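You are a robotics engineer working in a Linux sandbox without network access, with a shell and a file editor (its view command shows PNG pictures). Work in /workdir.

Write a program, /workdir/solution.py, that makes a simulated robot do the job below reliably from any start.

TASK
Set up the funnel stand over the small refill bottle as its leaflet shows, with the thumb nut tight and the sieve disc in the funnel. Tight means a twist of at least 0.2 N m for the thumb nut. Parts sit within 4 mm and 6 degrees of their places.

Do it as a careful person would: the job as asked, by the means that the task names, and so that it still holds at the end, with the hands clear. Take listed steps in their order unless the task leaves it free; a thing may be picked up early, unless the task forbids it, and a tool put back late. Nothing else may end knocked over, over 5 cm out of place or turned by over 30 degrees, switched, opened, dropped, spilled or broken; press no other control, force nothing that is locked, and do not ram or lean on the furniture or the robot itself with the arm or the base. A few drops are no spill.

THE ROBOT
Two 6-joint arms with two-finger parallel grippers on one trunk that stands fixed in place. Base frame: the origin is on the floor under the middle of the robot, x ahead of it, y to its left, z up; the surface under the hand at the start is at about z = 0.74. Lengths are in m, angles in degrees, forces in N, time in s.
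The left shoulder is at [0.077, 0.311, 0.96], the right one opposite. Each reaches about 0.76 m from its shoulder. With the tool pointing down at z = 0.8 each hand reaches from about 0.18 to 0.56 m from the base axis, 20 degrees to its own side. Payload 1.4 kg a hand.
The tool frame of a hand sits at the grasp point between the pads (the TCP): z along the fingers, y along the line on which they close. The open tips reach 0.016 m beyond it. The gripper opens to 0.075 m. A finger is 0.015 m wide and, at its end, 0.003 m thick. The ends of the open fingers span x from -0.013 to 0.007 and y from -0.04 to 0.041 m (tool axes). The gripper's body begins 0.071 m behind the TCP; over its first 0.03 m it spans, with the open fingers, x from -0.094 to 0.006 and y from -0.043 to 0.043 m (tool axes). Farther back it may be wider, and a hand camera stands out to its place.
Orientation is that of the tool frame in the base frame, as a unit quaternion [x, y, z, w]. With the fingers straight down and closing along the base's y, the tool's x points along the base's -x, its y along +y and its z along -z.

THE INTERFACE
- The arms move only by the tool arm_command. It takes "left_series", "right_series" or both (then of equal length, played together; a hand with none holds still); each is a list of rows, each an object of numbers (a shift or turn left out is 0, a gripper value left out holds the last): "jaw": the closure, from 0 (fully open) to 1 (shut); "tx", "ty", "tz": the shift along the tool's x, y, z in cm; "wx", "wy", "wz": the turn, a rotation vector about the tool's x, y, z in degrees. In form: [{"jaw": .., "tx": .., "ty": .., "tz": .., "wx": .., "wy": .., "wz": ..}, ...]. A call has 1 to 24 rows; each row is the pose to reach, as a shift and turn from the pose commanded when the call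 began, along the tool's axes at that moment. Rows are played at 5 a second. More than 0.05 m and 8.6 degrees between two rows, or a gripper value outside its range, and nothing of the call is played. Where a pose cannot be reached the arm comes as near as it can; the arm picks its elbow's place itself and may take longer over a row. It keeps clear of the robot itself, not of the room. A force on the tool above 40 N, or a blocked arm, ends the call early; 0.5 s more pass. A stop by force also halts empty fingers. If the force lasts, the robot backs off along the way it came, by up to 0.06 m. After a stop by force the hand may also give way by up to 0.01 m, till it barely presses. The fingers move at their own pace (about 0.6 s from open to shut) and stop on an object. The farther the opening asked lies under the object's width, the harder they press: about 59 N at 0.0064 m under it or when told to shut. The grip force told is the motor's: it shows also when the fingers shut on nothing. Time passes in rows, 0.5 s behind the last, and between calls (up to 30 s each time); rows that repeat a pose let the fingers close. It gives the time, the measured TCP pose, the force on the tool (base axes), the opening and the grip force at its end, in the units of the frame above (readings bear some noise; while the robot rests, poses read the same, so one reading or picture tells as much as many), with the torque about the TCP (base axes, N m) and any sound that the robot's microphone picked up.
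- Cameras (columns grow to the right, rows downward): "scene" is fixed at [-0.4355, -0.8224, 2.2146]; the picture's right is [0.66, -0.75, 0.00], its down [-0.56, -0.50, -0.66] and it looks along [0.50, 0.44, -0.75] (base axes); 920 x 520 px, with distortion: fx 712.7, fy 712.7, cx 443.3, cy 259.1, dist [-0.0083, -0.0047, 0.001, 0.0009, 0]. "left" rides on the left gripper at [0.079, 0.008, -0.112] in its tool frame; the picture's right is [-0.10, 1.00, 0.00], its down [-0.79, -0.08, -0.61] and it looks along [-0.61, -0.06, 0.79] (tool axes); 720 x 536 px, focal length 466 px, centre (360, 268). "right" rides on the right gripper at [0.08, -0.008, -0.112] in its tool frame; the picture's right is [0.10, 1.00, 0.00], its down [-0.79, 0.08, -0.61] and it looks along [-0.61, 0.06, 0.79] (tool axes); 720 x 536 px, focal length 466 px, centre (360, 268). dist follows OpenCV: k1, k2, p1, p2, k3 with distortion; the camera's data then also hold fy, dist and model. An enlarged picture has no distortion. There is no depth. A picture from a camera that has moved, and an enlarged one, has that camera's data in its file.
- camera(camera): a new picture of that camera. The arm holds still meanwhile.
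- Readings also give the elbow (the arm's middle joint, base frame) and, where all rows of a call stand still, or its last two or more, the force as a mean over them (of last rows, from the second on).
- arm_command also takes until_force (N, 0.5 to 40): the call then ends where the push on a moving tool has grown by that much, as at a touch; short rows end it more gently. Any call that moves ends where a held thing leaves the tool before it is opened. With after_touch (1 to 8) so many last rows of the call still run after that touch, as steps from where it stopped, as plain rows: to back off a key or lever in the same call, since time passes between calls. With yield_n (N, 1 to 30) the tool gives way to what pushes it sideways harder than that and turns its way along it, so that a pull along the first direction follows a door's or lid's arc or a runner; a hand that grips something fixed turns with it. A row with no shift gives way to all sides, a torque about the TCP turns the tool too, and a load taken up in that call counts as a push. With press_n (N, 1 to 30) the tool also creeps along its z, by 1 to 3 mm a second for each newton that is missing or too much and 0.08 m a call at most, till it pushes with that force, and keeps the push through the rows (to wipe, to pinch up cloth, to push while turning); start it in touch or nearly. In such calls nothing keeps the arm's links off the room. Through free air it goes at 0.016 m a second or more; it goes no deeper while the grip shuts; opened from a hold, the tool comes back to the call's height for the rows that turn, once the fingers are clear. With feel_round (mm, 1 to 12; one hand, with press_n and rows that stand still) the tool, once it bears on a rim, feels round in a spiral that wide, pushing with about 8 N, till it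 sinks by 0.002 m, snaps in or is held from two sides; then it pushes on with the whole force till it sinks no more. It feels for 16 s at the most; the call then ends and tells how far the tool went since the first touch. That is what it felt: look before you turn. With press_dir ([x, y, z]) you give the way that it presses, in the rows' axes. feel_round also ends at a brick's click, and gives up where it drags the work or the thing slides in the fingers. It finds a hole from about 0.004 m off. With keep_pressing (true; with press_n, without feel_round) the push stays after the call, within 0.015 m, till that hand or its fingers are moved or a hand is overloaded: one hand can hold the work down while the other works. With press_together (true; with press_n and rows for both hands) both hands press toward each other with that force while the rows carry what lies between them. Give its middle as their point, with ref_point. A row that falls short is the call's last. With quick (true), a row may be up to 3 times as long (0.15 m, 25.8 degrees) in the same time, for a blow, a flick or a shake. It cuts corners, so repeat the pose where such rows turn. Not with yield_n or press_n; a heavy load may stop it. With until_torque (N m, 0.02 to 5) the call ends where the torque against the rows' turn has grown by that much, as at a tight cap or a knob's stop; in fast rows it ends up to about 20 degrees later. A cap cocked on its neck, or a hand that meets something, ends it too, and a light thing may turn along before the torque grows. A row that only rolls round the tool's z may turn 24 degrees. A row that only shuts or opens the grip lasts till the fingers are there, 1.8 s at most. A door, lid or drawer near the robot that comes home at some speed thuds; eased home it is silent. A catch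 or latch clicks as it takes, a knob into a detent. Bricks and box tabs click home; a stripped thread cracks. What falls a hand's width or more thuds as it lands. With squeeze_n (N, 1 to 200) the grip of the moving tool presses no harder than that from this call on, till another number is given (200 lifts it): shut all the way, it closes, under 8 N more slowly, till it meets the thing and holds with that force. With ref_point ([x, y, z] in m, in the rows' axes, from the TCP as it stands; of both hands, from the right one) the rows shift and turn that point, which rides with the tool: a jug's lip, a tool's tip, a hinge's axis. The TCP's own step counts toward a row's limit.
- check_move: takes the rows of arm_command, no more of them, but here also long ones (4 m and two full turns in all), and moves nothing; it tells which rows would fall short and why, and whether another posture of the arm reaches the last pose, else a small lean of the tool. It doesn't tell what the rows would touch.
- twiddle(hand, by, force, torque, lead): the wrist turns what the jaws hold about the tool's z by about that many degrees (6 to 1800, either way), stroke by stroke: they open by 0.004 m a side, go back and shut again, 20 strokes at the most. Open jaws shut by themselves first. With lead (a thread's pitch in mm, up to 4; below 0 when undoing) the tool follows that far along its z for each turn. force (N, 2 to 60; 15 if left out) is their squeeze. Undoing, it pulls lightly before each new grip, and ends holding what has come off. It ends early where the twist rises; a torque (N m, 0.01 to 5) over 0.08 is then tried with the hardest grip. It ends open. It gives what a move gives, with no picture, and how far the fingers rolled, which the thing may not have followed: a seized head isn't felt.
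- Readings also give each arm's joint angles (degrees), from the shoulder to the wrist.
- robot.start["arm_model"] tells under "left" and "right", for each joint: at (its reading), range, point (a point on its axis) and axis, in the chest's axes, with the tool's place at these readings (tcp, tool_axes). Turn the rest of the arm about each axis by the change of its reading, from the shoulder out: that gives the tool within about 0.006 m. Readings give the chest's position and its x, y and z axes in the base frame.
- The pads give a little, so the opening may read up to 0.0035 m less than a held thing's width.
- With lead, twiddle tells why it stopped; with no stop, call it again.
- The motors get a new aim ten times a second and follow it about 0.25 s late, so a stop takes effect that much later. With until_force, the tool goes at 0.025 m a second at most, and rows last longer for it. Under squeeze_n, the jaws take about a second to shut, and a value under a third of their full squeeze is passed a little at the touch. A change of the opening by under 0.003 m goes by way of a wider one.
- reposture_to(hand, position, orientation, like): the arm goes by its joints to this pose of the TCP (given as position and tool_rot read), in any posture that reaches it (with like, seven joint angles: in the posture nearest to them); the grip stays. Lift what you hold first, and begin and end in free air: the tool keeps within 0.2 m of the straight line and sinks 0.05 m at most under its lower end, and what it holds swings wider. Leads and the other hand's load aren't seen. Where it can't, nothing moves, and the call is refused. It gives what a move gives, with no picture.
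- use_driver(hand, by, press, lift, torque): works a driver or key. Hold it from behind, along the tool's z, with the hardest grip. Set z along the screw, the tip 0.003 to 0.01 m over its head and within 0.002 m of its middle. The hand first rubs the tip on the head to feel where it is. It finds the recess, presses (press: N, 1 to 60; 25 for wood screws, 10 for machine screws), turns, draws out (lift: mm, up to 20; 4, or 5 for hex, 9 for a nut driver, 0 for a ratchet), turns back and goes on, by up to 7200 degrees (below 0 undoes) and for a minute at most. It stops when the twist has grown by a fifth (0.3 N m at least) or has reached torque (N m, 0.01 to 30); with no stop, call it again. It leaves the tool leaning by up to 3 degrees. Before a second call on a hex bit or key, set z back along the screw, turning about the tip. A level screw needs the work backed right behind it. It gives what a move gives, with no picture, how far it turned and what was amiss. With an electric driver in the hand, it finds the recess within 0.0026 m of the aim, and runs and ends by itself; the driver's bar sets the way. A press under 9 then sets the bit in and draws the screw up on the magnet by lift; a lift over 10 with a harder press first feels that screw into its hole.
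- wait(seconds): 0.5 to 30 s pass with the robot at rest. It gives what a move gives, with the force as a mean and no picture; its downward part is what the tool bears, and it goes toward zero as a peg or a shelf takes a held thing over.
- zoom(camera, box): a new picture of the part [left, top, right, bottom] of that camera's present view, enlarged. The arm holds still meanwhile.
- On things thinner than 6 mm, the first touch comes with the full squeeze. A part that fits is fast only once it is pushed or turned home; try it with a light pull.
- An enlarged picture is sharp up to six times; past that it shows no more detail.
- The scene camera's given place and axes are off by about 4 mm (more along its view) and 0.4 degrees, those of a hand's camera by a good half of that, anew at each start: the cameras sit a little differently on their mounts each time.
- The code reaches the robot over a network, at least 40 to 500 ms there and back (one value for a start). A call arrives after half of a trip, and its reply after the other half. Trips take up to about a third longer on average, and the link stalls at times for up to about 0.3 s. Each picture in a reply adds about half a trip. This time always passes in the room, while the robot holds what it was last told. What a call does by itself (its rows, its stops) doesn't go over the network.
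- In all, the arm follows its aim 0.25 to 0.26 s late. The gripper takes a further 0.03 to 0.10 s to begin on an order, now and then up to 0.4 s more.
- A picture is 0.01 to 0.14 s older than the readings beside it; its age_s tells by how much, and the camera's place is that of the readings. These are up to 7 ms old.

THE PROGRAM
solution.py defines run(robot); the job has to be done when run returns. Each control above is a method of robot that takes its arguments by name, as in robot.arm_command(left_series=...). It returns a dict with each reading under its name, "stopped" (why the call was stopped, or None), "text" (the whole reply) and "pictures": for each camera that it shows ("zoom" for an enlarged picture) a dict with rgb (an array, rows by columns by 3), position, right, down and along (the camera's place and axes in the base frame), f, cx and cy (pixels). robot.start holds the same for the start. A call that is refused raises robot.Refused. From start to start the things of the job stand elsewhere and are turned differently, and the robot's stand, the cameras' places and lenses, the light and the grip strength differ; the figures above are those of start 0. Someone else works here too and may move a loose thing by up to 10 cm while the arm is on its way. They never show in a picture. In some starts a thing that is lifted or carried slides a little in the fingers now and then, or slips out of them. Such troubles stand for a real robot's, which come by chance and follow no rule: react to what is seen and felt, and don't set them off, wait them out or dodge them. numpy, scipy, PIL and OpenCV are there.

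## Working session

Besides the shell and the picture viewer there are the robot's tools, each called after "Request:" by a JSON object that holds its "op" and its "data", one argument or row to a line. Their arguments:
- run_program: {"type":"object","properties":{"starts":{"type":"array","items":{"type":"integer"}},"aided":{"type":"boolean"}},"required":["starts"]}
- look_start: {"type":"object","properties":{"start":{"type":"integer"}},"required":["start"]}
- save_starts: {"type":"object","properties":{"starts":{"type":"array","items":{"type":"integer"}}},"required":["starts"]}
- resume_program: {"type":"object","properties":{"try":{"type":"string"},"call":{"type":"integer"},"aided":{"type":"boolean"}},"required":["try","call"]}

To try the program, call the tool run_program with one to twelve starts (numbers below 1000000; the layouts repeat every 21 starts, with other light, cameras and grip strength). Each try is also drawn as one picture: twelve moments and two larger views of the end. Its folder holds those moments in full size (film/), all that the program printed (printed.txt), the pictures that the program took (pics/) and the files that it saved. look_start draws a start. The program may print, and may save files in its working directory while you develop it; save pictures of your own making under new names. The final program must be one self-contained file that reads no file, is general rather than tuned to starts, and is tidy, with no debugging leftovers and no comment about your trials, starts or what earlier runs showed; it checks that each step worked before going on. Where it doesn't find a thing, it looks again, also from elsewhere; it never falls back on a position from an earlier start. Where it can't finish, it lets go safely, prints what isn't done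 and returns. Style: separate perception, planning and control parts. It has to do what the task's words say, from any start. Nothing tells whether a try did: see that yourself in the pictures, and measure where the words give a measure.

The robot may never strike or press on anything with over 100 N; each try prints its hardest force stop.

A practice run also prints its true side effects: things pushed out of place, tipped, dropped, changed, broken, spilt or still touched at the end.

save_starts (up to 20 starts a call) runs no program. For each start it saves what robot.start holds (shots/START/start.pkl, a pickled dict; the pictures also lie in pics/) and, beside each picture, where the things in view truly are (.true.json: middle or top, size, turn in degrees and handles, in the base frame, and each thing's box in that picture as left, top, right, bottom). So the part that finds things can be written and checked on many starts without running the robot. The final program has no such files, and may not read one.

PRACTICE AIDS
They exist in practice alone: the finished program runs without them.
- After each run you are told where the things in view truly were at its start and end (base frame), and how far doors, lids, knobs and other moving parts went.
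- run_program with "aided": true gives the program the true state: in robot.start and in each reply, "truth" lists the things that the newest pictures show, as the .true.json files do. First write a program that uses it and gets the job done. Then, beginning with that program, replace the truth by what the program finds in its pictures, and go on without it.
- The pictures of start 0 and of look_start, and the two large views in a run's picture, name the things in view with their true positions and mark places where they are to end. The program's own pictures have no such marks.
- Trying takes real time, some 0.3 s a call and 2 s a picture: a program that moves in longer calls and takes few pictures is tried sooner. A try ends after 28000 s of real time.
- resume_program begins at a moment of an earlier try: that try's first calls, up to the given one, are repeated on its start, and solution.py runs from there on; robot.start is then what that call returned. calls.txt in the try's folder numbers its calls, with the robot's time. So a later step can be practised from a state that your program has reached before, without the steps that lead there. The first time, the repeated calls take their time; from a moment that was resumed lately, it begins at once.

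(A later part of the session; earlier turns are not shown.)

```bash
cd /workdir && cat dev/src/55_transfers.py dev/src/60_control.py dev/src/65_contact.py
```

```text
# ======================================================================================
# Planning: how to take a part so that it can also be put where it belongs
# ======================================================================================

BACK_OFF = pose([0, 0, -0.06])
LEANS = np.arange(-180, 180, 7.5) * DEG
LAYOVER_COST = 1.2


@dataclass
class Transfer:
    side: str
    grip: Grip
    hold: np.ndarray        # the tool's pose in the part's frame
    start: np.ndarray       # the part's pose, turned as it is to be taken
    berth: Berth            # where it is to be left
    cost: float


def holds(part, grip):
    """Tool poses in a part's frame that put the pads, and nothing else, on a grip; and their costs."""
    rotations = np.concatenate([tool_turn(yaw * DEG, LEANS) for yaw in grip.yaws])
    tools = pose((np.array(grip.point) - grip.depth * rotations[..., 2]) * MM, rotations)
    balls = hand_balls(grip.opening * MM)
    room = ((Obstacle(part.bulk).distance(carry(tools, balls[:, :3])) - balls[:, 3]) / balls[:, 4]).min(-1)
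    return tools[room > 0], grip.cost + 3 * np.maximum(1 - room[room > 0], 0) ** 2


def handling_strain(space, part, berths, grasps):
    """The strain of each grasp on each twin of a part at each berth, with coming, going, lifting and turning."""
    frames = np.array([berth.frame for berth in berths])[:, None] @ part.twins()
    tools = frames @ grasps[:, None, None]
    lean, slant = np.arcsin(tools[..., 2, 0].clip(-1, 1)), tools[..., 2, 1]
    strain = np.where((tools[..., 2, 2] < 0.3) & (abs(slant) < 0.6), 0, np.inf)
    hovers = np.multiply.outer([[berth.hover] for berth in berths], Z)
    variants = [(1, tools), (0.6, tools @ BACK_OFF), (0.6, shifted(tools, hovers))]
    strokes = np.array([[berth.seat.stroke * DEG] for berth in berths])
    if strokes.any():
        variants += [(1, frames @ spin(sign * strokes) @ grasps[:, None, None]) for sign in (1, -1)]
    for weight, variant in variants:
        able = np.isfinite(strain)
        if able.any():
            strain[able] = np.maximum(strain[able], weight * space.strain(variant[able]))
    return strain + 0.15 * (lean / (20 * DEG) + 1) ** 2 + 8 * slant ** 2


def table_berths(part, obstacles):
    """Ways to leave a part on the table, at free spots within easy reach: on the left, in the middle and on the right."""
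    spots = table_grid(0.02).reshape(-1, 3)
    spots = spots[(spots[:, 0] > 0.26) & (spots[:, 0] < 0.54) & (spots[:, 1] > -0.5) & (spots[:, 1] < 0.33)]
    room = np.min([obstacle.distance(spots + height * Z) for obstacle in obstacles[1:] for height in (0.01, 0.07)], 0)
    merit = np.minimum(room - part.shape.radius, 0.08) - 0.15 * abs(spots[:, 0] - 0.38)
    free, berths = room > part.shape.radius + 0.01, []
    for y in (0, 0.2, -0.25) * 3:
        if free.any():
            spot = spots[free][(merit - 0.3 * abs(spots[:, 1] - y))[free].argmax()]
            berths += [Berth(shifted(frame, spot * [1, 1, 0])) for rest in part.layovers for frame in part.lying(rest, 30 * DEG)]
            free &= norm(spots - spot, axis=1) > 0.1
    return berths


def plan_transfer(rig, part, start, goals, layovers, obstacles, variety):
    """The first leg of the easiest way from a berth to one of the goals, with up to two layovers; or None.

    Variety is a random cost on the holds, so that one that has failed is not chosen again and again.
    """
    berths, options, tables = [start, *goals, *layovers], [], []
    for side, grip in itertools.product(SIDES, part.grips):
        grasps, costs = holds(part, grip)
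        strain = handling_strain(Space(rig, side, obstacles, grip.opening * MM), part, berths, grasps)
        costs += np.random.default_rng(int(100 * variety)).uniform(0, variety, len(costs))
        tables.append(strain + costs[:, None, None] / 2)
        options += [(side, grip, grasp) for grasp in grasps]
    strain = np.concatenate(tables)
    least = strain.min(-1)
    onward = np.r_[np.inf, np.zeros(len(goals)), np.full(len(layovers), np.inf)]
    for _ in range(2):
        further = (least + (least + onward).min(1, keepdims=True)).min(0) + LAYOVER_COST
        onward[1:] = np.minimum(onward, further)[1:]
    totals = least[:, :1] + least + onward
    option, target = np.unravel_index(totals.argmin(), totals.shape)
    if np.isinf(totals[option, target]):
        return None
    side, grip, grasp = options[option]
    starts, ends = (berth.frame @ part.twins() for berth in (start, berths[target]))
    sweep = effort(joints_for(side, starts @ grasp)[:, None], joints_for(side, ends @ grasp))
    twin = (strain[option, 0, :, None] + strain[option, target] + 0.5 * sweep).min(1).argmin()
    return Transfer(side, grip, grasp, starts[twin], berths[target], totals[option, target])


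def plan_putting(space, tool, load, berths):
    """Of these berths the easiest for a part as it is held, turned as it is to be left; None if none will do."""
    if not berths:
        return None
    strain = handling_strain(space, load.part, berths, inv(load.frame)[None] @ pose(-0.005 * Z))[0]
    frames = np.array([berth.frame for berth in berths])[:, None] @ load.part.twins()
    strain += 0.5 * effort(joints_for(space.side, frames @ inv(load.frame)), joints_for(space.side, tool))
    berth, twin = np.unravel_index(strain.argmin(), strain.shape)
    return Berth(frames[berth, twin], berths[berth].seat) if np.isfinite(strain.min()) else None


def plan_retreat(space, tool):
    """Where to draw an open hand back to: straight behind it, unless the joints or the room call for another way."""
    ways = np.array([(60, 0), (50, 10), (40, 25), (25, 40), (40, 0), (0, 50), (25, 0)]) * MM
    ends = np.array([shifted(tool @ pose(-back * Z), up * Z) for back, up in ways])
    return ends[(np.minimum(space.strain(ends), 9) + 0.5 * np.arange(len(ends))).argmin()]


def lies_over(upper, upper_frame, part, frame):
    """Whether a thing is in the way of lifting a part."""
    points = carry(frame, part_balls(part)[:, :3]) + np.multiply.outer(np.arange(0.012, 0.07, 0.01), Z)[:, None]
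    return Obstacle(upper.bulk, upper_frame).distance(points).min() < 0.008


def easiest_corner(space, mouth, load):
    """The corner of a square hole over which the held post can best be leant."""
    corners = np.array([[1, 1, 0], [1, -1, 0], [-1, 1, 0], [-1, -1, 0]]) @ mouth[:3, :3].T
    frames = np.array([[tilted_in(mouth, corner, 10, 3, height) for height in (16, -2)] for corner in corners])
    outward = unit((mouth[:3, 3] - shoulder(space.side)) * [1, 1, 0])
    return corners[(space.strain(frames @ inv(load.frame)).max(1) - 0.1 * corners @ outward).argmin()]


def stroke_ends(space, frame, load):
    """How far the held nut can be turned back and on from a pose without strain."""
    ends = []
    for sign in (1, -1):
        angles = sign * np.arange(25, 61, 5) * DEG
        easy = np.cumprod(space.strain(frame @ spin(angles) @ inv(load.frame)) < space.strain(frame @ inv(load.frame)) + 0.5)
        ends.append(angles[max(0, easy.sum() - 1)])
    return ends


def tilted_in(mouth, corner, tilt, inset, height):
    """The post's pose when it leans over a corner of its foot, with that corner inset and raised by so many mm."""
    swing = unit(np.cross(Z, corner)) * tilt * DEG
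    return shifted(pivoted(mouth, mouth[:3, 3] + 0.008 * corner, swing), (height * Z - inset * corner) * MM)


def parking(place, part):
    """Berths off the stand where a part can be left: its seat in the holder, and places on the table."""
    return place.berths(part, [HOLDER_SEATS]), table_berths(part, obstacles_in(place))


def plan_move(place, part, goals, variety, *ignored):
    """The first transfer on a loose part's way to one of the goals; None if there is no way."""
    start, obstacles = place.whereabouts(part), obstacles_in(place, part, *ignored)
    transfer = plan_transfer(place.rig, part, start, goals, [], obstacles, variety)
    if transfer is None or transfer.cost > 2 + variety / 4:
        transfer = plan_transfer(place.rig, part, start, goals, sum(parking(place, part), []), obstacles, variety)
    return transfer


def plan_step(place, part, variety):
    """The part to move next and how, for this one to come on the stand: itself, or one that is in its way.

    The transfer is None if there is no way.
    """
    frame, goals = place.loose[part], place.berths(part, [STAND_SEATS])
    others = [thing for thing in place.loose if thing.grips and thing is not part]
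    blockers = [thing for thing in others if lies_over(thing, place.loose[thing], part, frame)]
    transfer = None if blockers else plan_move(place, part, goals, variety)
    if not blockers and (transfer is None or transfer.cost > 3.3 + variety):
        for thing in others:
            if min(norm(place.loose[thing][:2, 3] - end[:2, 3]) for end in (frame, goals[0].frame)) < 0.17:
                eased = plan_move(place, part, goals, variety, thing)
                if eased and (transfer is None or eased.cost < transfer.cost - 1):
                    blockers.append(thing)
    for thing in blockers:
        for berths in filter(None, parking(place, thing)):
            aside = plan_move(place, thing, berths, variety)
            if aside:
                return thing, aside
    return part, transfer


# ======================================================================================
# Control: moving an arm to true poses
# ======================================================================================

@dataclass
class Load:
    part: Part
    grip: Grip
    frame: np.ndarray       # the part's pose in the tool's frame
    origin: Berth           # where it was taken


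class Arm:
    """One arm. Rows count from the last commanded pose, so that is tracked, as is its lead over the tool."""

    def __init__(self, robot, rig, side):
        self.robot, self.rig, self.side = robot, rig, side
        self.note(robot.start)
        self.command, self.lead = self.reading, np.zeros(6)
        self.load, self.shut = None, False

    def note(self, reply):
        side = self.side
        self.reading = read_tool(reply, side)
        self.width, self.torque = reply[side + "_grip_width"], np.array(reply[side + "_wrist_torque"])

    @property
    def tool(self):
        return self.rig.true_tool(self.side, self.reading)

    @property
    def held(self):
        """The pose of the part in the hand."""
        return self.tool @ self.load.frame

    def commands_for(self, tools, push):
        """Commands for true poses, allowing for friction; push is a force for the held part's foot to exert."""
        joints = self.rig.joints(self.side, np.asarray(tools))
        moves = np.diff(joints, axis=0, prepend=joints_for(self.side, self.reading)[None]) / (0.15 * DEG)
        drags = list(itertools.accumulate(moves, lambda drag, move: np.clip(drag + move, -1, 1), initial=0))
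        offsets = FRICTION * drags[1:]
        if push is not None:
            points, axes, reading = chain(self.side, joints)
            foot = (reading @ self.load.frame)[:, None, :3, 3]
            offsets += dot(np.cross(axes, foot - points), np.reshape(push, (-1, 1, 3))) / STIFFNESS
        return [nudged(reading, self.lead) for reading in chain(self.side, joints + offsets)[2]]

    def rows(self, commands):
        steps = (gap(inv(self.command) @ command, pose()) for command in commands)
        return [dict(zip(("tx", "ty", "tz", "wx", "wy", "wz"), np.r_[step[:3] * 100, step[3:] / DEG].tolist()))
                for step in steps]

    def send(self, commands, width=None, **options):
        """Play up to 24 commanded poses. Returns why the arm stopped early, or None."""
        rows = self.rows(commands)
        if width is not None:
            rows[0]["jaw"], self.shut = float(np.clip(1 - width / OPEN, 0, 1)), width == 0
        try:
            reply = self.robot.arm_command(**{self.side + "_series": rows}, **options)
        except self.robot.Refused as refusal:
            raise Setback(f"the {self.side} arm refused a move ({refusal})")
        self.note(reply)
        stopped = reply["stopped"] or ("out of reach" if "out of reach" in reply["text"] else None)
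        self.command = self.reading if stopped else commands[-1]
        if self.load and self.shut and (self.width < 0.4 * self.load.grip.width * MM or "left the tool" in str(stopped)):
            name, self.load = self.load.part.name, None
            raise Setback(f"the {name} is no longer in the fingers")
        return stopped

    def follow(self, tools, width=None, push=None, **options):
        """Go through true poses. Returns why the arm stopped early, or None."""
        commands, last = [], self.command
        for command in self.commands_for(tools, push):
            commands.extend(straight(last, command, 0.04, 8.4 * DEG))
            last = command
        for first in range(0, len(commands), 24):
            stopped = self.send(commands[first:first + 24], width, **options)
            if stopped:
                return stopped
        return None

    def miss(self, goal):
        """From the tool to a goal, measured at the foot of what it holds."""
        held = self.load.frame if self.load else pose()
        return gap(goal @ held, self.tool @ held)

    def learn(self, goal, gain=0.6):
        """Add to the command's lead what the tool, in free air, is off its goal."""
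        limit = np.r_[[0.025] * 3, [3 * DEG] * 3]
        self.lead = np.clip(self.lead + gain * gap(goal, self.tool), -limit, limit)

    def travel(self, tools, width=None):
        """Go through free air."""
        stopped = self.follow(tools, width)
        miss = gap(tools[-1], self.tool)
        if stopped or norm(miss[:3]) > 0.025 or norm(miss[3:]) > 4 * DEG:
            self.command, self.lead = self.reading, np.zeros(6)
            raise Setback(f"the {self.side} arm did not get through ({stopped or 'it fell short'})")
        self.learn(tools[-1])

    def line(self, goal, step=0.015):
        self.travel(straight(self.tool, goal, step))

    def settle(self, goal, within=1.2 * MM, tries=5):
        """Work against sag and friction until the tool is at its goal."""
        for _ in range(tries):
            if norm(self.miss(goal)[:3]) < within:
                break
            self.travel([goal])

    def carry(self, frames, **options):
        """Take the held part through poses. Returns why the arm stopped early, or None."""
        return self.follow(np.asarray(frames) @ inv(self.load.frame), **options)

    def take(self, part, grip, origin):
        """Note that the fingers have shut on a part, which centres it between them."""
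        frame = inv(self.tool) @ origin.frame
        self.load = Load(part, grip, shifted(frame, -Y * carry(frame, np.array(grip.point) * MM)[1]), origin)

    def grip(self, width, squeeze=200):
        return self.send([self.command] * 3, width, squeeze_n=squeeze)


# ======================================================================================
# Control: seating a held part. The arm is soft and feels no small forces, so contact shows by position.
# ======================================================================================

SNUG, TIGHT = 0.25, 0.5     # N m as read; the joints' friction is in it, so it is well over what is asked for
THREAD_START, PITCH = 7, 1  # mm: how far over its seat the nut meets the thread, and how far it sinks in a turn


def height_over(arm, frame):
    return gap(arm.held, frame)[2] / MM


def descend(arm, frame, heights):
    """Lower the held part to heights in mm over a pose, making up for sag on the way."""
    for height in heights:
        arm.line(shifted(frame, height * MM * Z) @ inv(arm.load.frame), 0.006)


def sink(arm, frame, floor, slack):
    """Let the held part down to floor mm over a pose, in small circles that widen where it catches.

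    Returns whether it got there, or to within slack mm of it.
    """
    catches = 0
    while catches < 5:
        height, rows = height_over(arm, frame), np.arange(1, 21 if catches else 11)
        heights = np.maximum(height - 1.5 * rows, max(floor - 1, height - (2 if catches else 15)))
        radii = (0.8 + min(1.2 * catches, 3.6) if catches else 0.6) * np.sqrt(np.sin(np.pi * rows / len(rows)).clip(0))
        offsets = np.c_[radii * np.cos(1.3 * rows), radii * np.sin(1.3 * rows), heights] * MM
        if arm.carry(shifted(frame, offsets), push=-1.0 * Z if catches else None):
            return False
        left = height_over(arm, frame) - floor
        catches = catches + 1 if height - floor - left < 1 else 0
        if left < 1 or (left < slack and catches > 1):
            return True
    return False


def enter_by_corner(arm, mouth, corner):
    """Start the sharp-edged post into a square hole: low corner first, over into the hole's corner, then upright."""
    descend(arm, tilted_in(mouth, corner, 10, 3, 0), [16, 12, 8, 5, 2])
    arm.carry([tilted_in(mouth, corner, 10, 3, height) for height in (0, -1, -2, -2, -2)],
              push=np.outer([0.2, 0.4, 0.6, 0.8, 1], -Z))
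    arm.carry([tilted_in(mouth, corner, 10, inset, -2) for inset in (2, 1, 0, 0, -0.3, 0, -0.3, 0)],
              push=np.outer([0, 0, 0, 0.25, 0.5, 0.8, 0.8, 0.8], corner) - Z)
    arm.carry([tilted_in(mouth, corner, tilt, 0, 0.4 * tilt - 6) for tilt in (9, 8, 7, 6, 5, 4, 3, 2, 1, 0, 0)],
              push=0.5 * corner - 1.2 * Z)


def twist(arm, point, angle):
    """Turn what the hand holds about an upright axis, a degree at a time, until it has followed by an angle."""
    start = arm.tool
    for step in np.arange(1, 16) * np.sign(angle) * DEG:
        arm.follow([pivoted(start, point, step * Z)] * 2)
        if gap(arm.tool, start)[5] / angle > 1 or abs(arm.torque[2]) > 2 * TIGHT:
            return


class Screwing:
    """Turns the held nut down its stud, in strokes between two angles about its seat.

    The hand's camera measures each new grip, since fingers that reach too low would drag the ring arm round.
    """

    def __init__(self, arm, place, seat, first, last):
        self.arm, self.place, self.axis, self.first, self.last = arm, place, seat, first, last
        self.grip, frame = arm.load.grip, arm.load.frame
        self.hold = inv(shifted(frame, self.grip.depth * MM * Z - carry(frame, np.array(self.grip.point) * MM)))
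        self.measure()

    @property
    def angle(self):
        return gap(self.arm.tool @ inv(self.hold), self.axis)[5]

    def measure(self):
        self.place.check_load(self.arm)
        self.axis = pose(self.arm.held[:3, 3], self.axis[:3, :3])
        self.taken = inv(self.axis @ spin(self.angle)) @ self.arm.tool

    def arc(self, end, step):
        """The nut's poses from the present angle to another."""
        return self.axis @ spin(np.linspace(self.angle, end, int(abs(end - self.angle) / step) + 2)[1:])

    def run_down(self):
        """A brisk stroke. Returns whether the nut has met resistance."""
        return bool(self.arm.follow(self.arc(self.last, 7 * DEG) @ self.taken, push=-1.0 * Z, until_torque=SNUG))

    def tighten(self):
        """A stroke in small steps, with the twist read after each. Returns whether the nut is tight."""
        for tool in self.arc(self.last, 5 * DEG) @ self.taken:
            self.arm.follow([tool] * 2, push=-1.0 * Z)
            if self.arm.torque[2] > TIGHT:
                return True
        return False

    def regrip(self):
        """Let go of the nut, swing back and take it again; lower, if the fingers miss it."""
        arm = self.arm
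        arm.follow([arm.tool])
        arm.load = None
        for _ in range(3):
            arm.grip(0.042)
            nuts = self.arc(self.first, 8 * DEG)
            arm.follow(nuts @ self.hold)
            arm.settle(nuts[-1] @ self.hold, 1.5 * MM, 3)
            arm.grip(0)
            if self.grip.fits(arm.width):
                arm.take(NUT, self.grip, Berth(nuts[-1]))
                return self.measure()
            self.axis = shifted(self.axis, -2 * MM * Z)
        raise Setback("the fingers keep missing the thumb nut")

    def drive(self):
        """Returns whether the nut came tight. That must show in two grips, since a finger might have met something."""
        proofs = 0
        for _ in range(int((THREAD_START / PITCH + 4) * 2 * np.pi / (self.first - self.last))):
            proofs = proofs + 1 if (proofs or self.run_down()) and self.tighten() else 0
            if proofs == 2:
                return True
            self.regrip()
        return False
```

```bash
cd /workdir && cat dev/src/70_handling.py dev/src/80_job.py
```

```text
# ======================================================================================
# Control: looking around, taking parts and putting them down
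# ======================================================================================

MOST_SKEW = 1.3 * DEG       # of the ring arm, which has play on the post; the ring moves 1.7 mm with each degree
POST_PLAY = 2.2 * DEG       # how far the post turns in its socket, to spring back when it is let go


class Handling:
    def __init__(self, robot):
        self.rig = Rig(robot.start)
        self.arms = {side: Arm(robot, self.rig, side) for side in SIDES}
        self.place = Workplace(robot, self.rig, self.arms)
        self.unexplored, self.rng = UNEXPLORED, np.random.default_rng(0)

    def space(self, arm, width=None, load=True, but=()):
        partner = self.arms[other(arm.side)]
        obstacles = obstacles_in(self.place, *but) + self.unexplored + arm_obstacles(self.rig, partner.side, partner.tool)
        return Space(self.rig, arm.side, obstacles, arm.width if width is None else width, arm.load if load else None)

    def go(self, arm, tool, width=None):
        """Take an arm through free air; the partner makes room if need be."""
        for _ in range(2):
            space = self.space(arm, max(arm.width, width or 0))
            for wanted in (0.03, 0.015, 0.006):
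                route = space.route(arm.tool, tool, wanted)
                if route is not None:
                    return arm.travel(route, width)
            partner = self.arms[other(arm.side)]
            route = self.space(partner).route(partner.tool, self.resting(partner), 0.015)
            if route is not None and not partner.load:
                partner.travel(route)
        raise Setback(f"there is no free way for the {arm.side} arm")

    def resting(self, arm):
        return self.rig.links(arm.side, RESTING_JOINTS[arm.side])[2]

    def rest(self, *arms):
        for arm in arms or self.arms.values():
            if norm(gap(self.resting(arm), arm.tool)[:3]) > 0.03:
                self.go(arm, self.resting(arm))

    def looks(self, plan):
        """Views from pairs of hand and tool pose, as far as these can be reached."""
        for side, tool in plan:
            self.rest(self.arms[other(side)])
            if self.space(self.arms[side]).route(self.arms[side].tool, tool, 0.015) is not None:
                self.go(self.arms[side], tool, 0)
                yield self.place.view(side)

    def looks_at(self, point, count):
        """Views of a point from above, up to count with each free hand, the nearer one first."""
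        arms = sorted((arm for arm in self.arms.values() if not arm.load), key=lambda arm: -point[1] * SIDES[arm.side])
        return self.looks((arm.side, tool) for arm in arms for tool in circling_looks(self.space(arm), point, count))

    def survey(self):
        """Look over the table, correct the readings by the base, and find the things in what was seen."""
        self.rest()
        views = [self.place.view("scene")]
        plan = searching_looks([self.space(arm) for arm in self.arms.values()], None, 12, self.rng)
        views += self.looks(sorted(plan[:8], key=lambda look: look[0]))
        sighted = [view for view in views if self.place.sight_base(view)]
        if not sighted and not any(self.place.sight_base(view) for view in self.looks(plan[8:])):
            raise Setback("the stand's base was not found")
        for side in reversed(SIDES):
            self.rest(self.arms[other(side)])
            plan = circling_looks(self.space(self.arms[side]), self.rig.base[:3, 3] + 0.02 * Z, 7)
            good = 0
            for view in self.looks((side, tool) for tool in plan):
                views.append(view)
                good += self.place.sight_base(view)
                if good == 4:
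                    break
            if good < 2:
                raise Setback(f"the {side} camera did not show the base well")
        views = [self.place.corrected(view) for view in views]
        for part in self.place.missing:
            self.place.find(part, views)
        self.rest()
        self.unexplored = []

    def search(self, focus):
        """Look for the missing things from above, from one place after the other."""
        self.rest()
        self.unexplored = UNEXPLORED
        try:
            views = [self.place.view("scene")]
            spaces = [self.space(arm) for arm in self.arms.values() if not arm.load]
            for view in self.looks(searching_looks(spaces, focus, 10, self.rng)):
                views.append(view)
                for part in self.place.missing:
                    if self.place.find(part, views) or (len(views) > 3 and self.place.find(part, views[-2:], ANYHOW)):
                        self.inspect(part)
                if not self.place.missing:
                    return self.place.audit(views)
        finally:
            self.unexplored = []
        raise Setback("not found: " + ", ".join(part.name for part in self.place.missing))

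    def inspect(self, part):
        """Make sure of a thing by a look from nearby, with a free hand."""
        for view in self.looks_at(carry(self.place.loose[part], part.shape.middle), 2):
            if Outline(part.shape, self.place.loose[part], view, self.place.screens(part)).share > 0.5:
                return self.place.examine(part, view)

    def watch(self, arm, point):
        """Bring a hand's camera to where it sees what the other hand does at a point."""
        space, partner = self.space(arm), self.arms[other(arm.side)]
        for tool in watching_looks(space, arm.tool, point, partner.tool, obstacles_in(self.place))[:5]:
            route = space.route(arm.tool, tool)
            if route is not None:
                return arm.travel(route)

    def side_views(self, arm, point):
        return [self.place.zoom(camera, point, 0.15) for camera in (other(arm.side), "scene")]

    def approach(self, arm, part, transfer):
        """Bring the open hand near a part, looking until two views agree on its pose. Returns that pose."""
        place, frame = self.place, transfer.start
        self.rest(self.arms[other(arm.side)])
        self.go(arm, frame @ transfer.hold @ BACK_OFF, transfer.grip.opening * MM)
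        for looks in range(5):
            view = place.view(arm.side)
            place.examine(part, view)
            if not looks:
                place.review(view, frame[:3, 3], part)
            if part not in place.loose or not part.near(place.loose[part], transfer.start, 20, 12):
                break
            before, frame = frame, part.nearest(place.loose[part], transfer.start)
            if looks and part.near(frame, before, 3, 3):
                return frame
            tools = frame @ transfer.hold @ pose(np.outer([0, 0.02, 0.04], -Z))
            if np.isinf(self.space(arm, but=[part]).strain(tools)).any():
                raise Setback(f"there is no room to grip the {part.name}")
            arm.line(tools[-1], 0.01)
        raise Setback(f"the {part.name} is not where it was")

    def grasp(self, part, transfer):
        """Go to a part, see where it is now and grip it. Returns the arm."""
        arm, grip = self.arms[transfer.side], transfer.grip
        frame = self.approach(arm, part, transfer)
        tool = frame @ transfer.hold
        try:
            for back in (0.02, 0):
                arm.line(tool @ pose(-back * Z), 0.01)
            arm.settle(tool)
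            arm.grip(0, part.squeeze)
            if not grip.fits(arm.width):
                raise Setback(f"the fingers did not close well on the {part.name}")
        except Setback:
            self.let_go(arm, grip)
            raise
        arm.take(part, grip, replace(self.place.whereabouts(part), frame=frame))
        del self.place.loose[part]
        return arm

    def lift(self, arm):
        """Raise the part in a hand until it is seen to be well clear of where it was."""
        origin = arm.load.origin
        for _ in range(3):
            missing = origin.hover - height_over(arm, origin.frame) * MM
            if missing > 0.008:
                arm.line(shifted(arm.tool, missing * Z))
                self.place.check_load(arm)

    def move(self, part, transfer):
        """Take a part and leave it in the transfer's berth. A nut that is on its stud is not lifted, but only turned."""
        arm, stud = self.grasp(part, transfer), self.place.berth(STAND_SEATS[NUT])
        if part is NUT and NUT.near(arm.held, stud.frame, THREAD_START + 4, 10):
            self.leave(arm, replace(stud, frame=NUT.nearest(stud.frame, arm.held)))
        else:
            self.lift(arm)
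            self.put(arm, [transfer.berth])

    def let_go(self, arm, grip):
        """Take the strain off the hand, open it and draw it back."""
        arm.load = None
        arm.follow([arm.tool])
        arm.grip(grip.opening * MM)
        arm.line(plan_retreat(self.space(arm), arm.tool))

    def hover(self, arm, berths):
        """Bring the held part over the easiest of the berths and measure where it is in relation to that."""
        place, part = self.place, arm.load.part
        for _ in range(4):
            space = Space(self.rig, arm.side, obstacles_in(place), arm.load.grip.opening * MM)
            berth = plan_putting(space, arm.tool, arm.load, place.current(berths))
            if berth is None:
                raise Setback(f"the {part.name} cannot be put there as it is held")
            berths, receiver, above = [berth], berth.seat.receiver, shifted(berth.frame, berth.hover * Z)
            self.go(arm, above @ inv(arm.load.frame))
            arm.settle(above @ inv(arm.load.frame), 3 * MM, 2)
            point = shifted(above, -berth.seat.spare / 3 * MM * Z)[:3, 3]
            if receiver:
                self.watch(self.arms[other(arm.side)], point)
            view = place.check_load(arm)
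            if receiver:
                frame, doubt = place.gauge(part, arm.held, receiver, [view, *self.side_views(arm, point)])
                if np.isinf(doubt):
                    place.find_receiver(receiver, [view, place.view(other(arm.side)), place.view("scene")])
                    continue
                arm.load.frame = inv(arm.tool) @ frame
            if part.near(arm.held, above, 12, 6):
                return berth
        raise Setback(f"the {part.name} could not be lined up with its place")

    def insert(self, arm, berth):
        """Lower the held part into a berth. Returns whether it went home."""
        part, entry = arm.load.part, berth.seat.entry
        if part is POST and entry:
            mouth = shifted(berth.frame, entry * MM * Z)
            enter_by_corner(arm, mouth, easiest_corner(self.space(arm, load=False), mouth, arm.load))
        else:
            narrows = berth.seat.narrows
            descend(arm, berth.frame, [*np.arange(entry + 5, narrows + 20, -15), *narrows + np.array([14, 10, 7, 4, 2])])
        if berth.seat.stroke:
            return sink(arm, berth.frame, 8, 3)
        return sink(arm, berth.frame, 0, np.clip(entry / 2, 2.2, 4) if entry else 8)

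    def put(self, arm, berths):
        """Leave the held part in one of the berths."""
        for _ in range(3):
            berth = self.hover(arm, berths)
            if self.insert(arm, berth):
                return self.leave(arm, berth)
            arm.follow([arm.tool])
            arm.line(shifted(berth.frame, berth.hover * Z) @ inv(arm.load.frame), 0.01)
        raise Setback(f"the {arm.load.part.name} would not go into its place")

    def leave(self, arm, berth):
        """Let go of a part that is in its berth, the nut after screwing it down, and see that it is there."""
        part, grip, tight = arm.load.part, arm.load.grip, True
        try:
            if berth.seat.stroke:
                self.rest(self.arms[other(arm.side)])
                ends = stroke_ends(self.space(arm, 0.04, False), berth.frame, arm.load)
                tight = Screwing(arm, self.place, berth.frame, *ends).drive()
        finally:
            self.place.loose[part] = berth.frame
            self.let_go(arm, grip)
        view = self.place.view(arm.side)
        if berth.seat is STAND_SEATS[part]:
            self.confirm(arm, part, berth, view, tight)
        else:
            self.place.examine(part, view)

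    def confirm(self, arm, part, berth, view, tight):
        """Count a part as mounted if the cameras show it in its place on the stand."""
        point = berth.frame[:3, 3] + 0.01 * Z
        if berth.seat.stroke:
            self.watch(self.arms[other(arm.side)], point)
        frame, doubt = self.place.gauge(part, berth.frame, berth.seat.receiver, [view, *self.side_views(arm, point)], belief(3, 3))
        del self.place.loose[part]
        if np.isinf(doubt):
            raise Setback(f"the {part.name} does not show in its place")
        if not tight or not part.near(frame, berth.frame, *berth.seat.limits):
            self.place.loose[part] = frame
            raise Setback(f"the {part.name} does not sit right")
        self.place.mounted.append(part)

    def ring_pose(self):
        """The mounted ring arm's pose in relation to the base, by a look from above."""
        home = self.place.things[RING_ARM]
        for view in self.looks_at(carry(home, [0.06, 0, -0.06]), 3):
            frame, doubt = self.place.gauge(RING_ARM, home, BASE, [view], belief(3, [2, 2, 5]))
            if np.isfinite(doubt) and Outline(RING_ARM.shape, frame, view, self.place.screens(RING_ARM)).share > 0.6:
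                return frame
        raise Setback("the ring arm does not show well from above")

    def align_ring(self):
        """Returns whether the ring is over the bottle. If not, its arm is turned back, and the nut is due again."""
        place, home, frame = self.place, self.place.things[RING_ARM], self.ring_pose()
        skew = gap(frame, home)[5]
        if abs(skew) < MOST_SKEW:
            return True
        transfer = plan_transfer(self.rig, RING_ARM, Berth(frame), [Berth(home)], [], obstacles_in(place, RING_ARM), 0)
        if transfer is None:
            raise Setback("there is no way to turn the ring arm straight")
        place.unmount(RING_ARM, frame)
        try:
            arm = self.grasp(RING_ARM, transfer)
            place.unmount(NUT)
            try:
                twist(arm, home[:3, 3], -skew - np.sign(skew) * POST_PLAY)
            finally:
                place.loose[RING_ARM] = home
                self.let_go(arm, transfer.grip)
        finally:
            place.loose.pop(RING_ARM, None)
            place.mounted.append(RING_ARM)
        return False

    def check_stand(self):
        """Look the stand over from two sides. Returns the parts that show neither in their places nor elsewhere."""
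        views = list(self.looks_at(carry(self.rig.base, [0, 0, 0.12]), 1))
        self.rest()
        return self.place.audit([*views, self.place.view("scene")])


# ======================================================================================
# The job
# ======================================================================================

MOST_MOVES, MOST_SETBACKS, MOST_ALIGNMENTS = 70, 10, 3


class Job:
    def __init__(self, robot):
        self.handling = Handling(robot)
        self.place, self.arms = self.handling.place, self.handling.arms.values()
        self.last_place, self.sought = None, set()
        self.setbacks, self.alignments, self.straight, self.checked = 0, 0, False, False

    @property
    def undone(self):
        return [part for part in STAND_SEATS if part not in self.place.mounted]

    def park_loads(self):
        for arm in self.arms:
            if arm.load:
                self.handling.put(arm, [*sum(parking(self.place, arm.load.part), []), arm.load.origin])

    def mount(self, part):
        """Move a part onto the stand, or a step of the way; or else move aside what hinders that."""
        part, transfer = plan_step(self.place, part, 0.4 * max(0, self.setbacks - 1))
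        self.last_place = self.place.loose[part][:3, 3]
        if transfer is None:
            del self.place.loose[part]
            raise Setback(f"there is no way to take the {part.name}")
        self.handling.move(part, transfer)

    def move(self):
        """Do the next thing that brings the job on."""
        missing = set(self.place.missing)
        self.sought &= missing
        if self.handling.unexplored:
            self.handling.survey()
        elif not self.undone:
            for part in self.handling.check_stand():
                print(f"The {part.name} does not show in its place.")
            self.checked = not self.undone
        elif missing - self.sought or self.undone[0] in missing:
            self.sought = missing
            self.handling.search(self.last_place)
        elif any(arm.load for arm in self.arms):
            self.park_loads()
        elif self.undone[0] is FUNNEL and not self.straight and self.alignments < MOST_ALIGNMENTS:
            self.alignments += 1
            self.straight = self.handling.align_ring()
        else:
            self.mount(self.undone[0])

    def attempt(self, step):
        try:
            step()
        except Exception as trouble:
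            print(f"Setback: {trouble}.")
            self.setbacks += 1

    def do(self):
        for _ in range(MOST_MOVES):
            left = len(self.undone)
            if self.checked or self.setbacks == MOST_SETBACKS:
                break
            self.attempt(self.move)
            if len(self.undone) < left:
                self.setbacks = 0
        for step in (self.park_loads, self.park_loads, self.handling.rest):
            self.attempt(step)


def run(robot):
    job = Job(robot)
    job.do()
    if job.undone:
        print("Not in place: " + ", ".join(part.name for part in job.undone) + ".")
    else:
        print("The funnel stand is set up.")
```

```bash
cd /workdir && dev/build.sh dev/dbg.py && cat dev/lg.sh && cat dev/ed.py && cat dev/off.py | head -60 && cat dev/show.py && cat dev/conf.py
```

```text
#!/bin/bash
# lg.sh RUNGLOB from to [exclude-regex] : part of a log
for f in /workdir/runs/$1/log.txt; do echo "== $f"; awk -F'[][ ]' -v a=${2:-0} -v b=${3:-99999} '$2>=a && $2<=b' $f | grep -v "${4:-^$}" | sed 's/  */ /g' | cut -c1-${W:-170} | head -${N:-60}; done
def sub(f,a,b,n=1):
    import glob
    f=glob.glob('/workdir/dev/src/'+f+'*')[0] if f[0].isdigit() else '/workdir/dev/'+f
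    s=open(f).read();assert s.count(a)>=1,(f,a);assert n!=1 or s.count(a)==1,('many',f,a);open(f,'w').write(s.replace(a,b))
import sys,glob,pickle,json,time
sys.path.insert(0,'/workdir/dev')
from sol import *
import sol
from vis import *
exec(open('/workdir/dev/truthlib.py').read())
np.set_printoptions(precision=1,suppress=True,linewidth=200)
U=np.array([1e3,1e3,1e3,1/DEG,1/DEG,1/DEG]);PARTS={p.name:p for p in THINGS}
class Un(pickle.Unpickler):
    def persistent_load(s,k): return None if k=='R' else PARTS[k[1:]] if k[0]=='P' else getattr(sol,k[1:])
def load(path): return Un(open(glob.glob('/workdir/runs/'+path)[0],'rb')).load()
def pic(run,name):
    d=json.load(open(f'/workdir/runs/{run}/pics/{name}.json'));d['rgb']=cv2.imread(f'/workdir/runs/{run}/pics/{name}.png')[:,:,::-1].copy();return d
def pics_by_call(run):
    calls=[int(l.split()[0]) for l in open(f'/workdir/runs/{run}/calls.txt') if l.split()[-1] in('camera','zoom')]
    names=[f.split('/')[-1][:-4] for f in sorted(glob.glob(f'/workdir/runs/{run}/pics/*.png'),key=lambda f:int(f.split('/')[-1].split('_')[0]))][3:]
    return dict(zip(calls,names))
def overlay(view,items,screens=()):
    im=np.ascontiguousarray(view.rgb[:,:,::-1])
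    for (sh,T),col in zip(items,[(0,255,0),(255,0,255),(255,255,0),(0,255,255)]*5):
        for p in Outline(sh,T,view,list(screens)).pixels: cv2.circle(im,(int(p[0]*8),int(p[1]*8)),7,col,-1,cv2.LINE_AA,3)
    return im
import sys,glob;sys.path.insert(0,'/workdir/dev')
from vis import *
d=glob.glob(f'/workdir/runs/{sys.argv[1]}*')[0];fs=sorted(glob.glob(d+'/d*.jpg'))
if len(sys.argv)>2: fs=eval(f'fs[{sys.argv[2]}]') if ':' in sys.argv[2] else [fs[int(i)-1] for i in sys.argv[2].split(',')]
cols=2 if len(fs)<=4 else 3 if len(fs)<=9 else 4 if len(fs)<=12 else 5;w=1800//cols
mosaic([cv2.imread(f) for f in fs],cols,(min(w,800),int(min(w,800)*.7)),'/workdir/tmp/a.png');print(len(fs))
import sys,glob,re,collections,numpy as np
# stats of the confirm gauges (the gauge after 'insert True')
R=collections.defaultdict(list)
for f in [f for a in sys.argv[1:] for f in sorted(glob.glob(f'/workdir/runs/{a}*/log.txt'))]:
    after=False
    for l in open(f):
        if 'insert True' in l or 'screwed' in l: after=True
        if 'TAKE' in l: after=False
        m=re.search(r'gauge (.*?) \[(.*?)\] sd (\S+)',l)
        if m and after: R[m[1]].append([float(x) for x in m[2].split()]+[float(m[3])]);after=False
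np.set_printoptions(precision=1,suppress=True,linewidth=200)
for k,v in R.items():
    v=np.array(v);print(k.ljust(10),len(v),'mean',v.mean(0),'sd',v.std(0),'max',abs(v).max(0))
```

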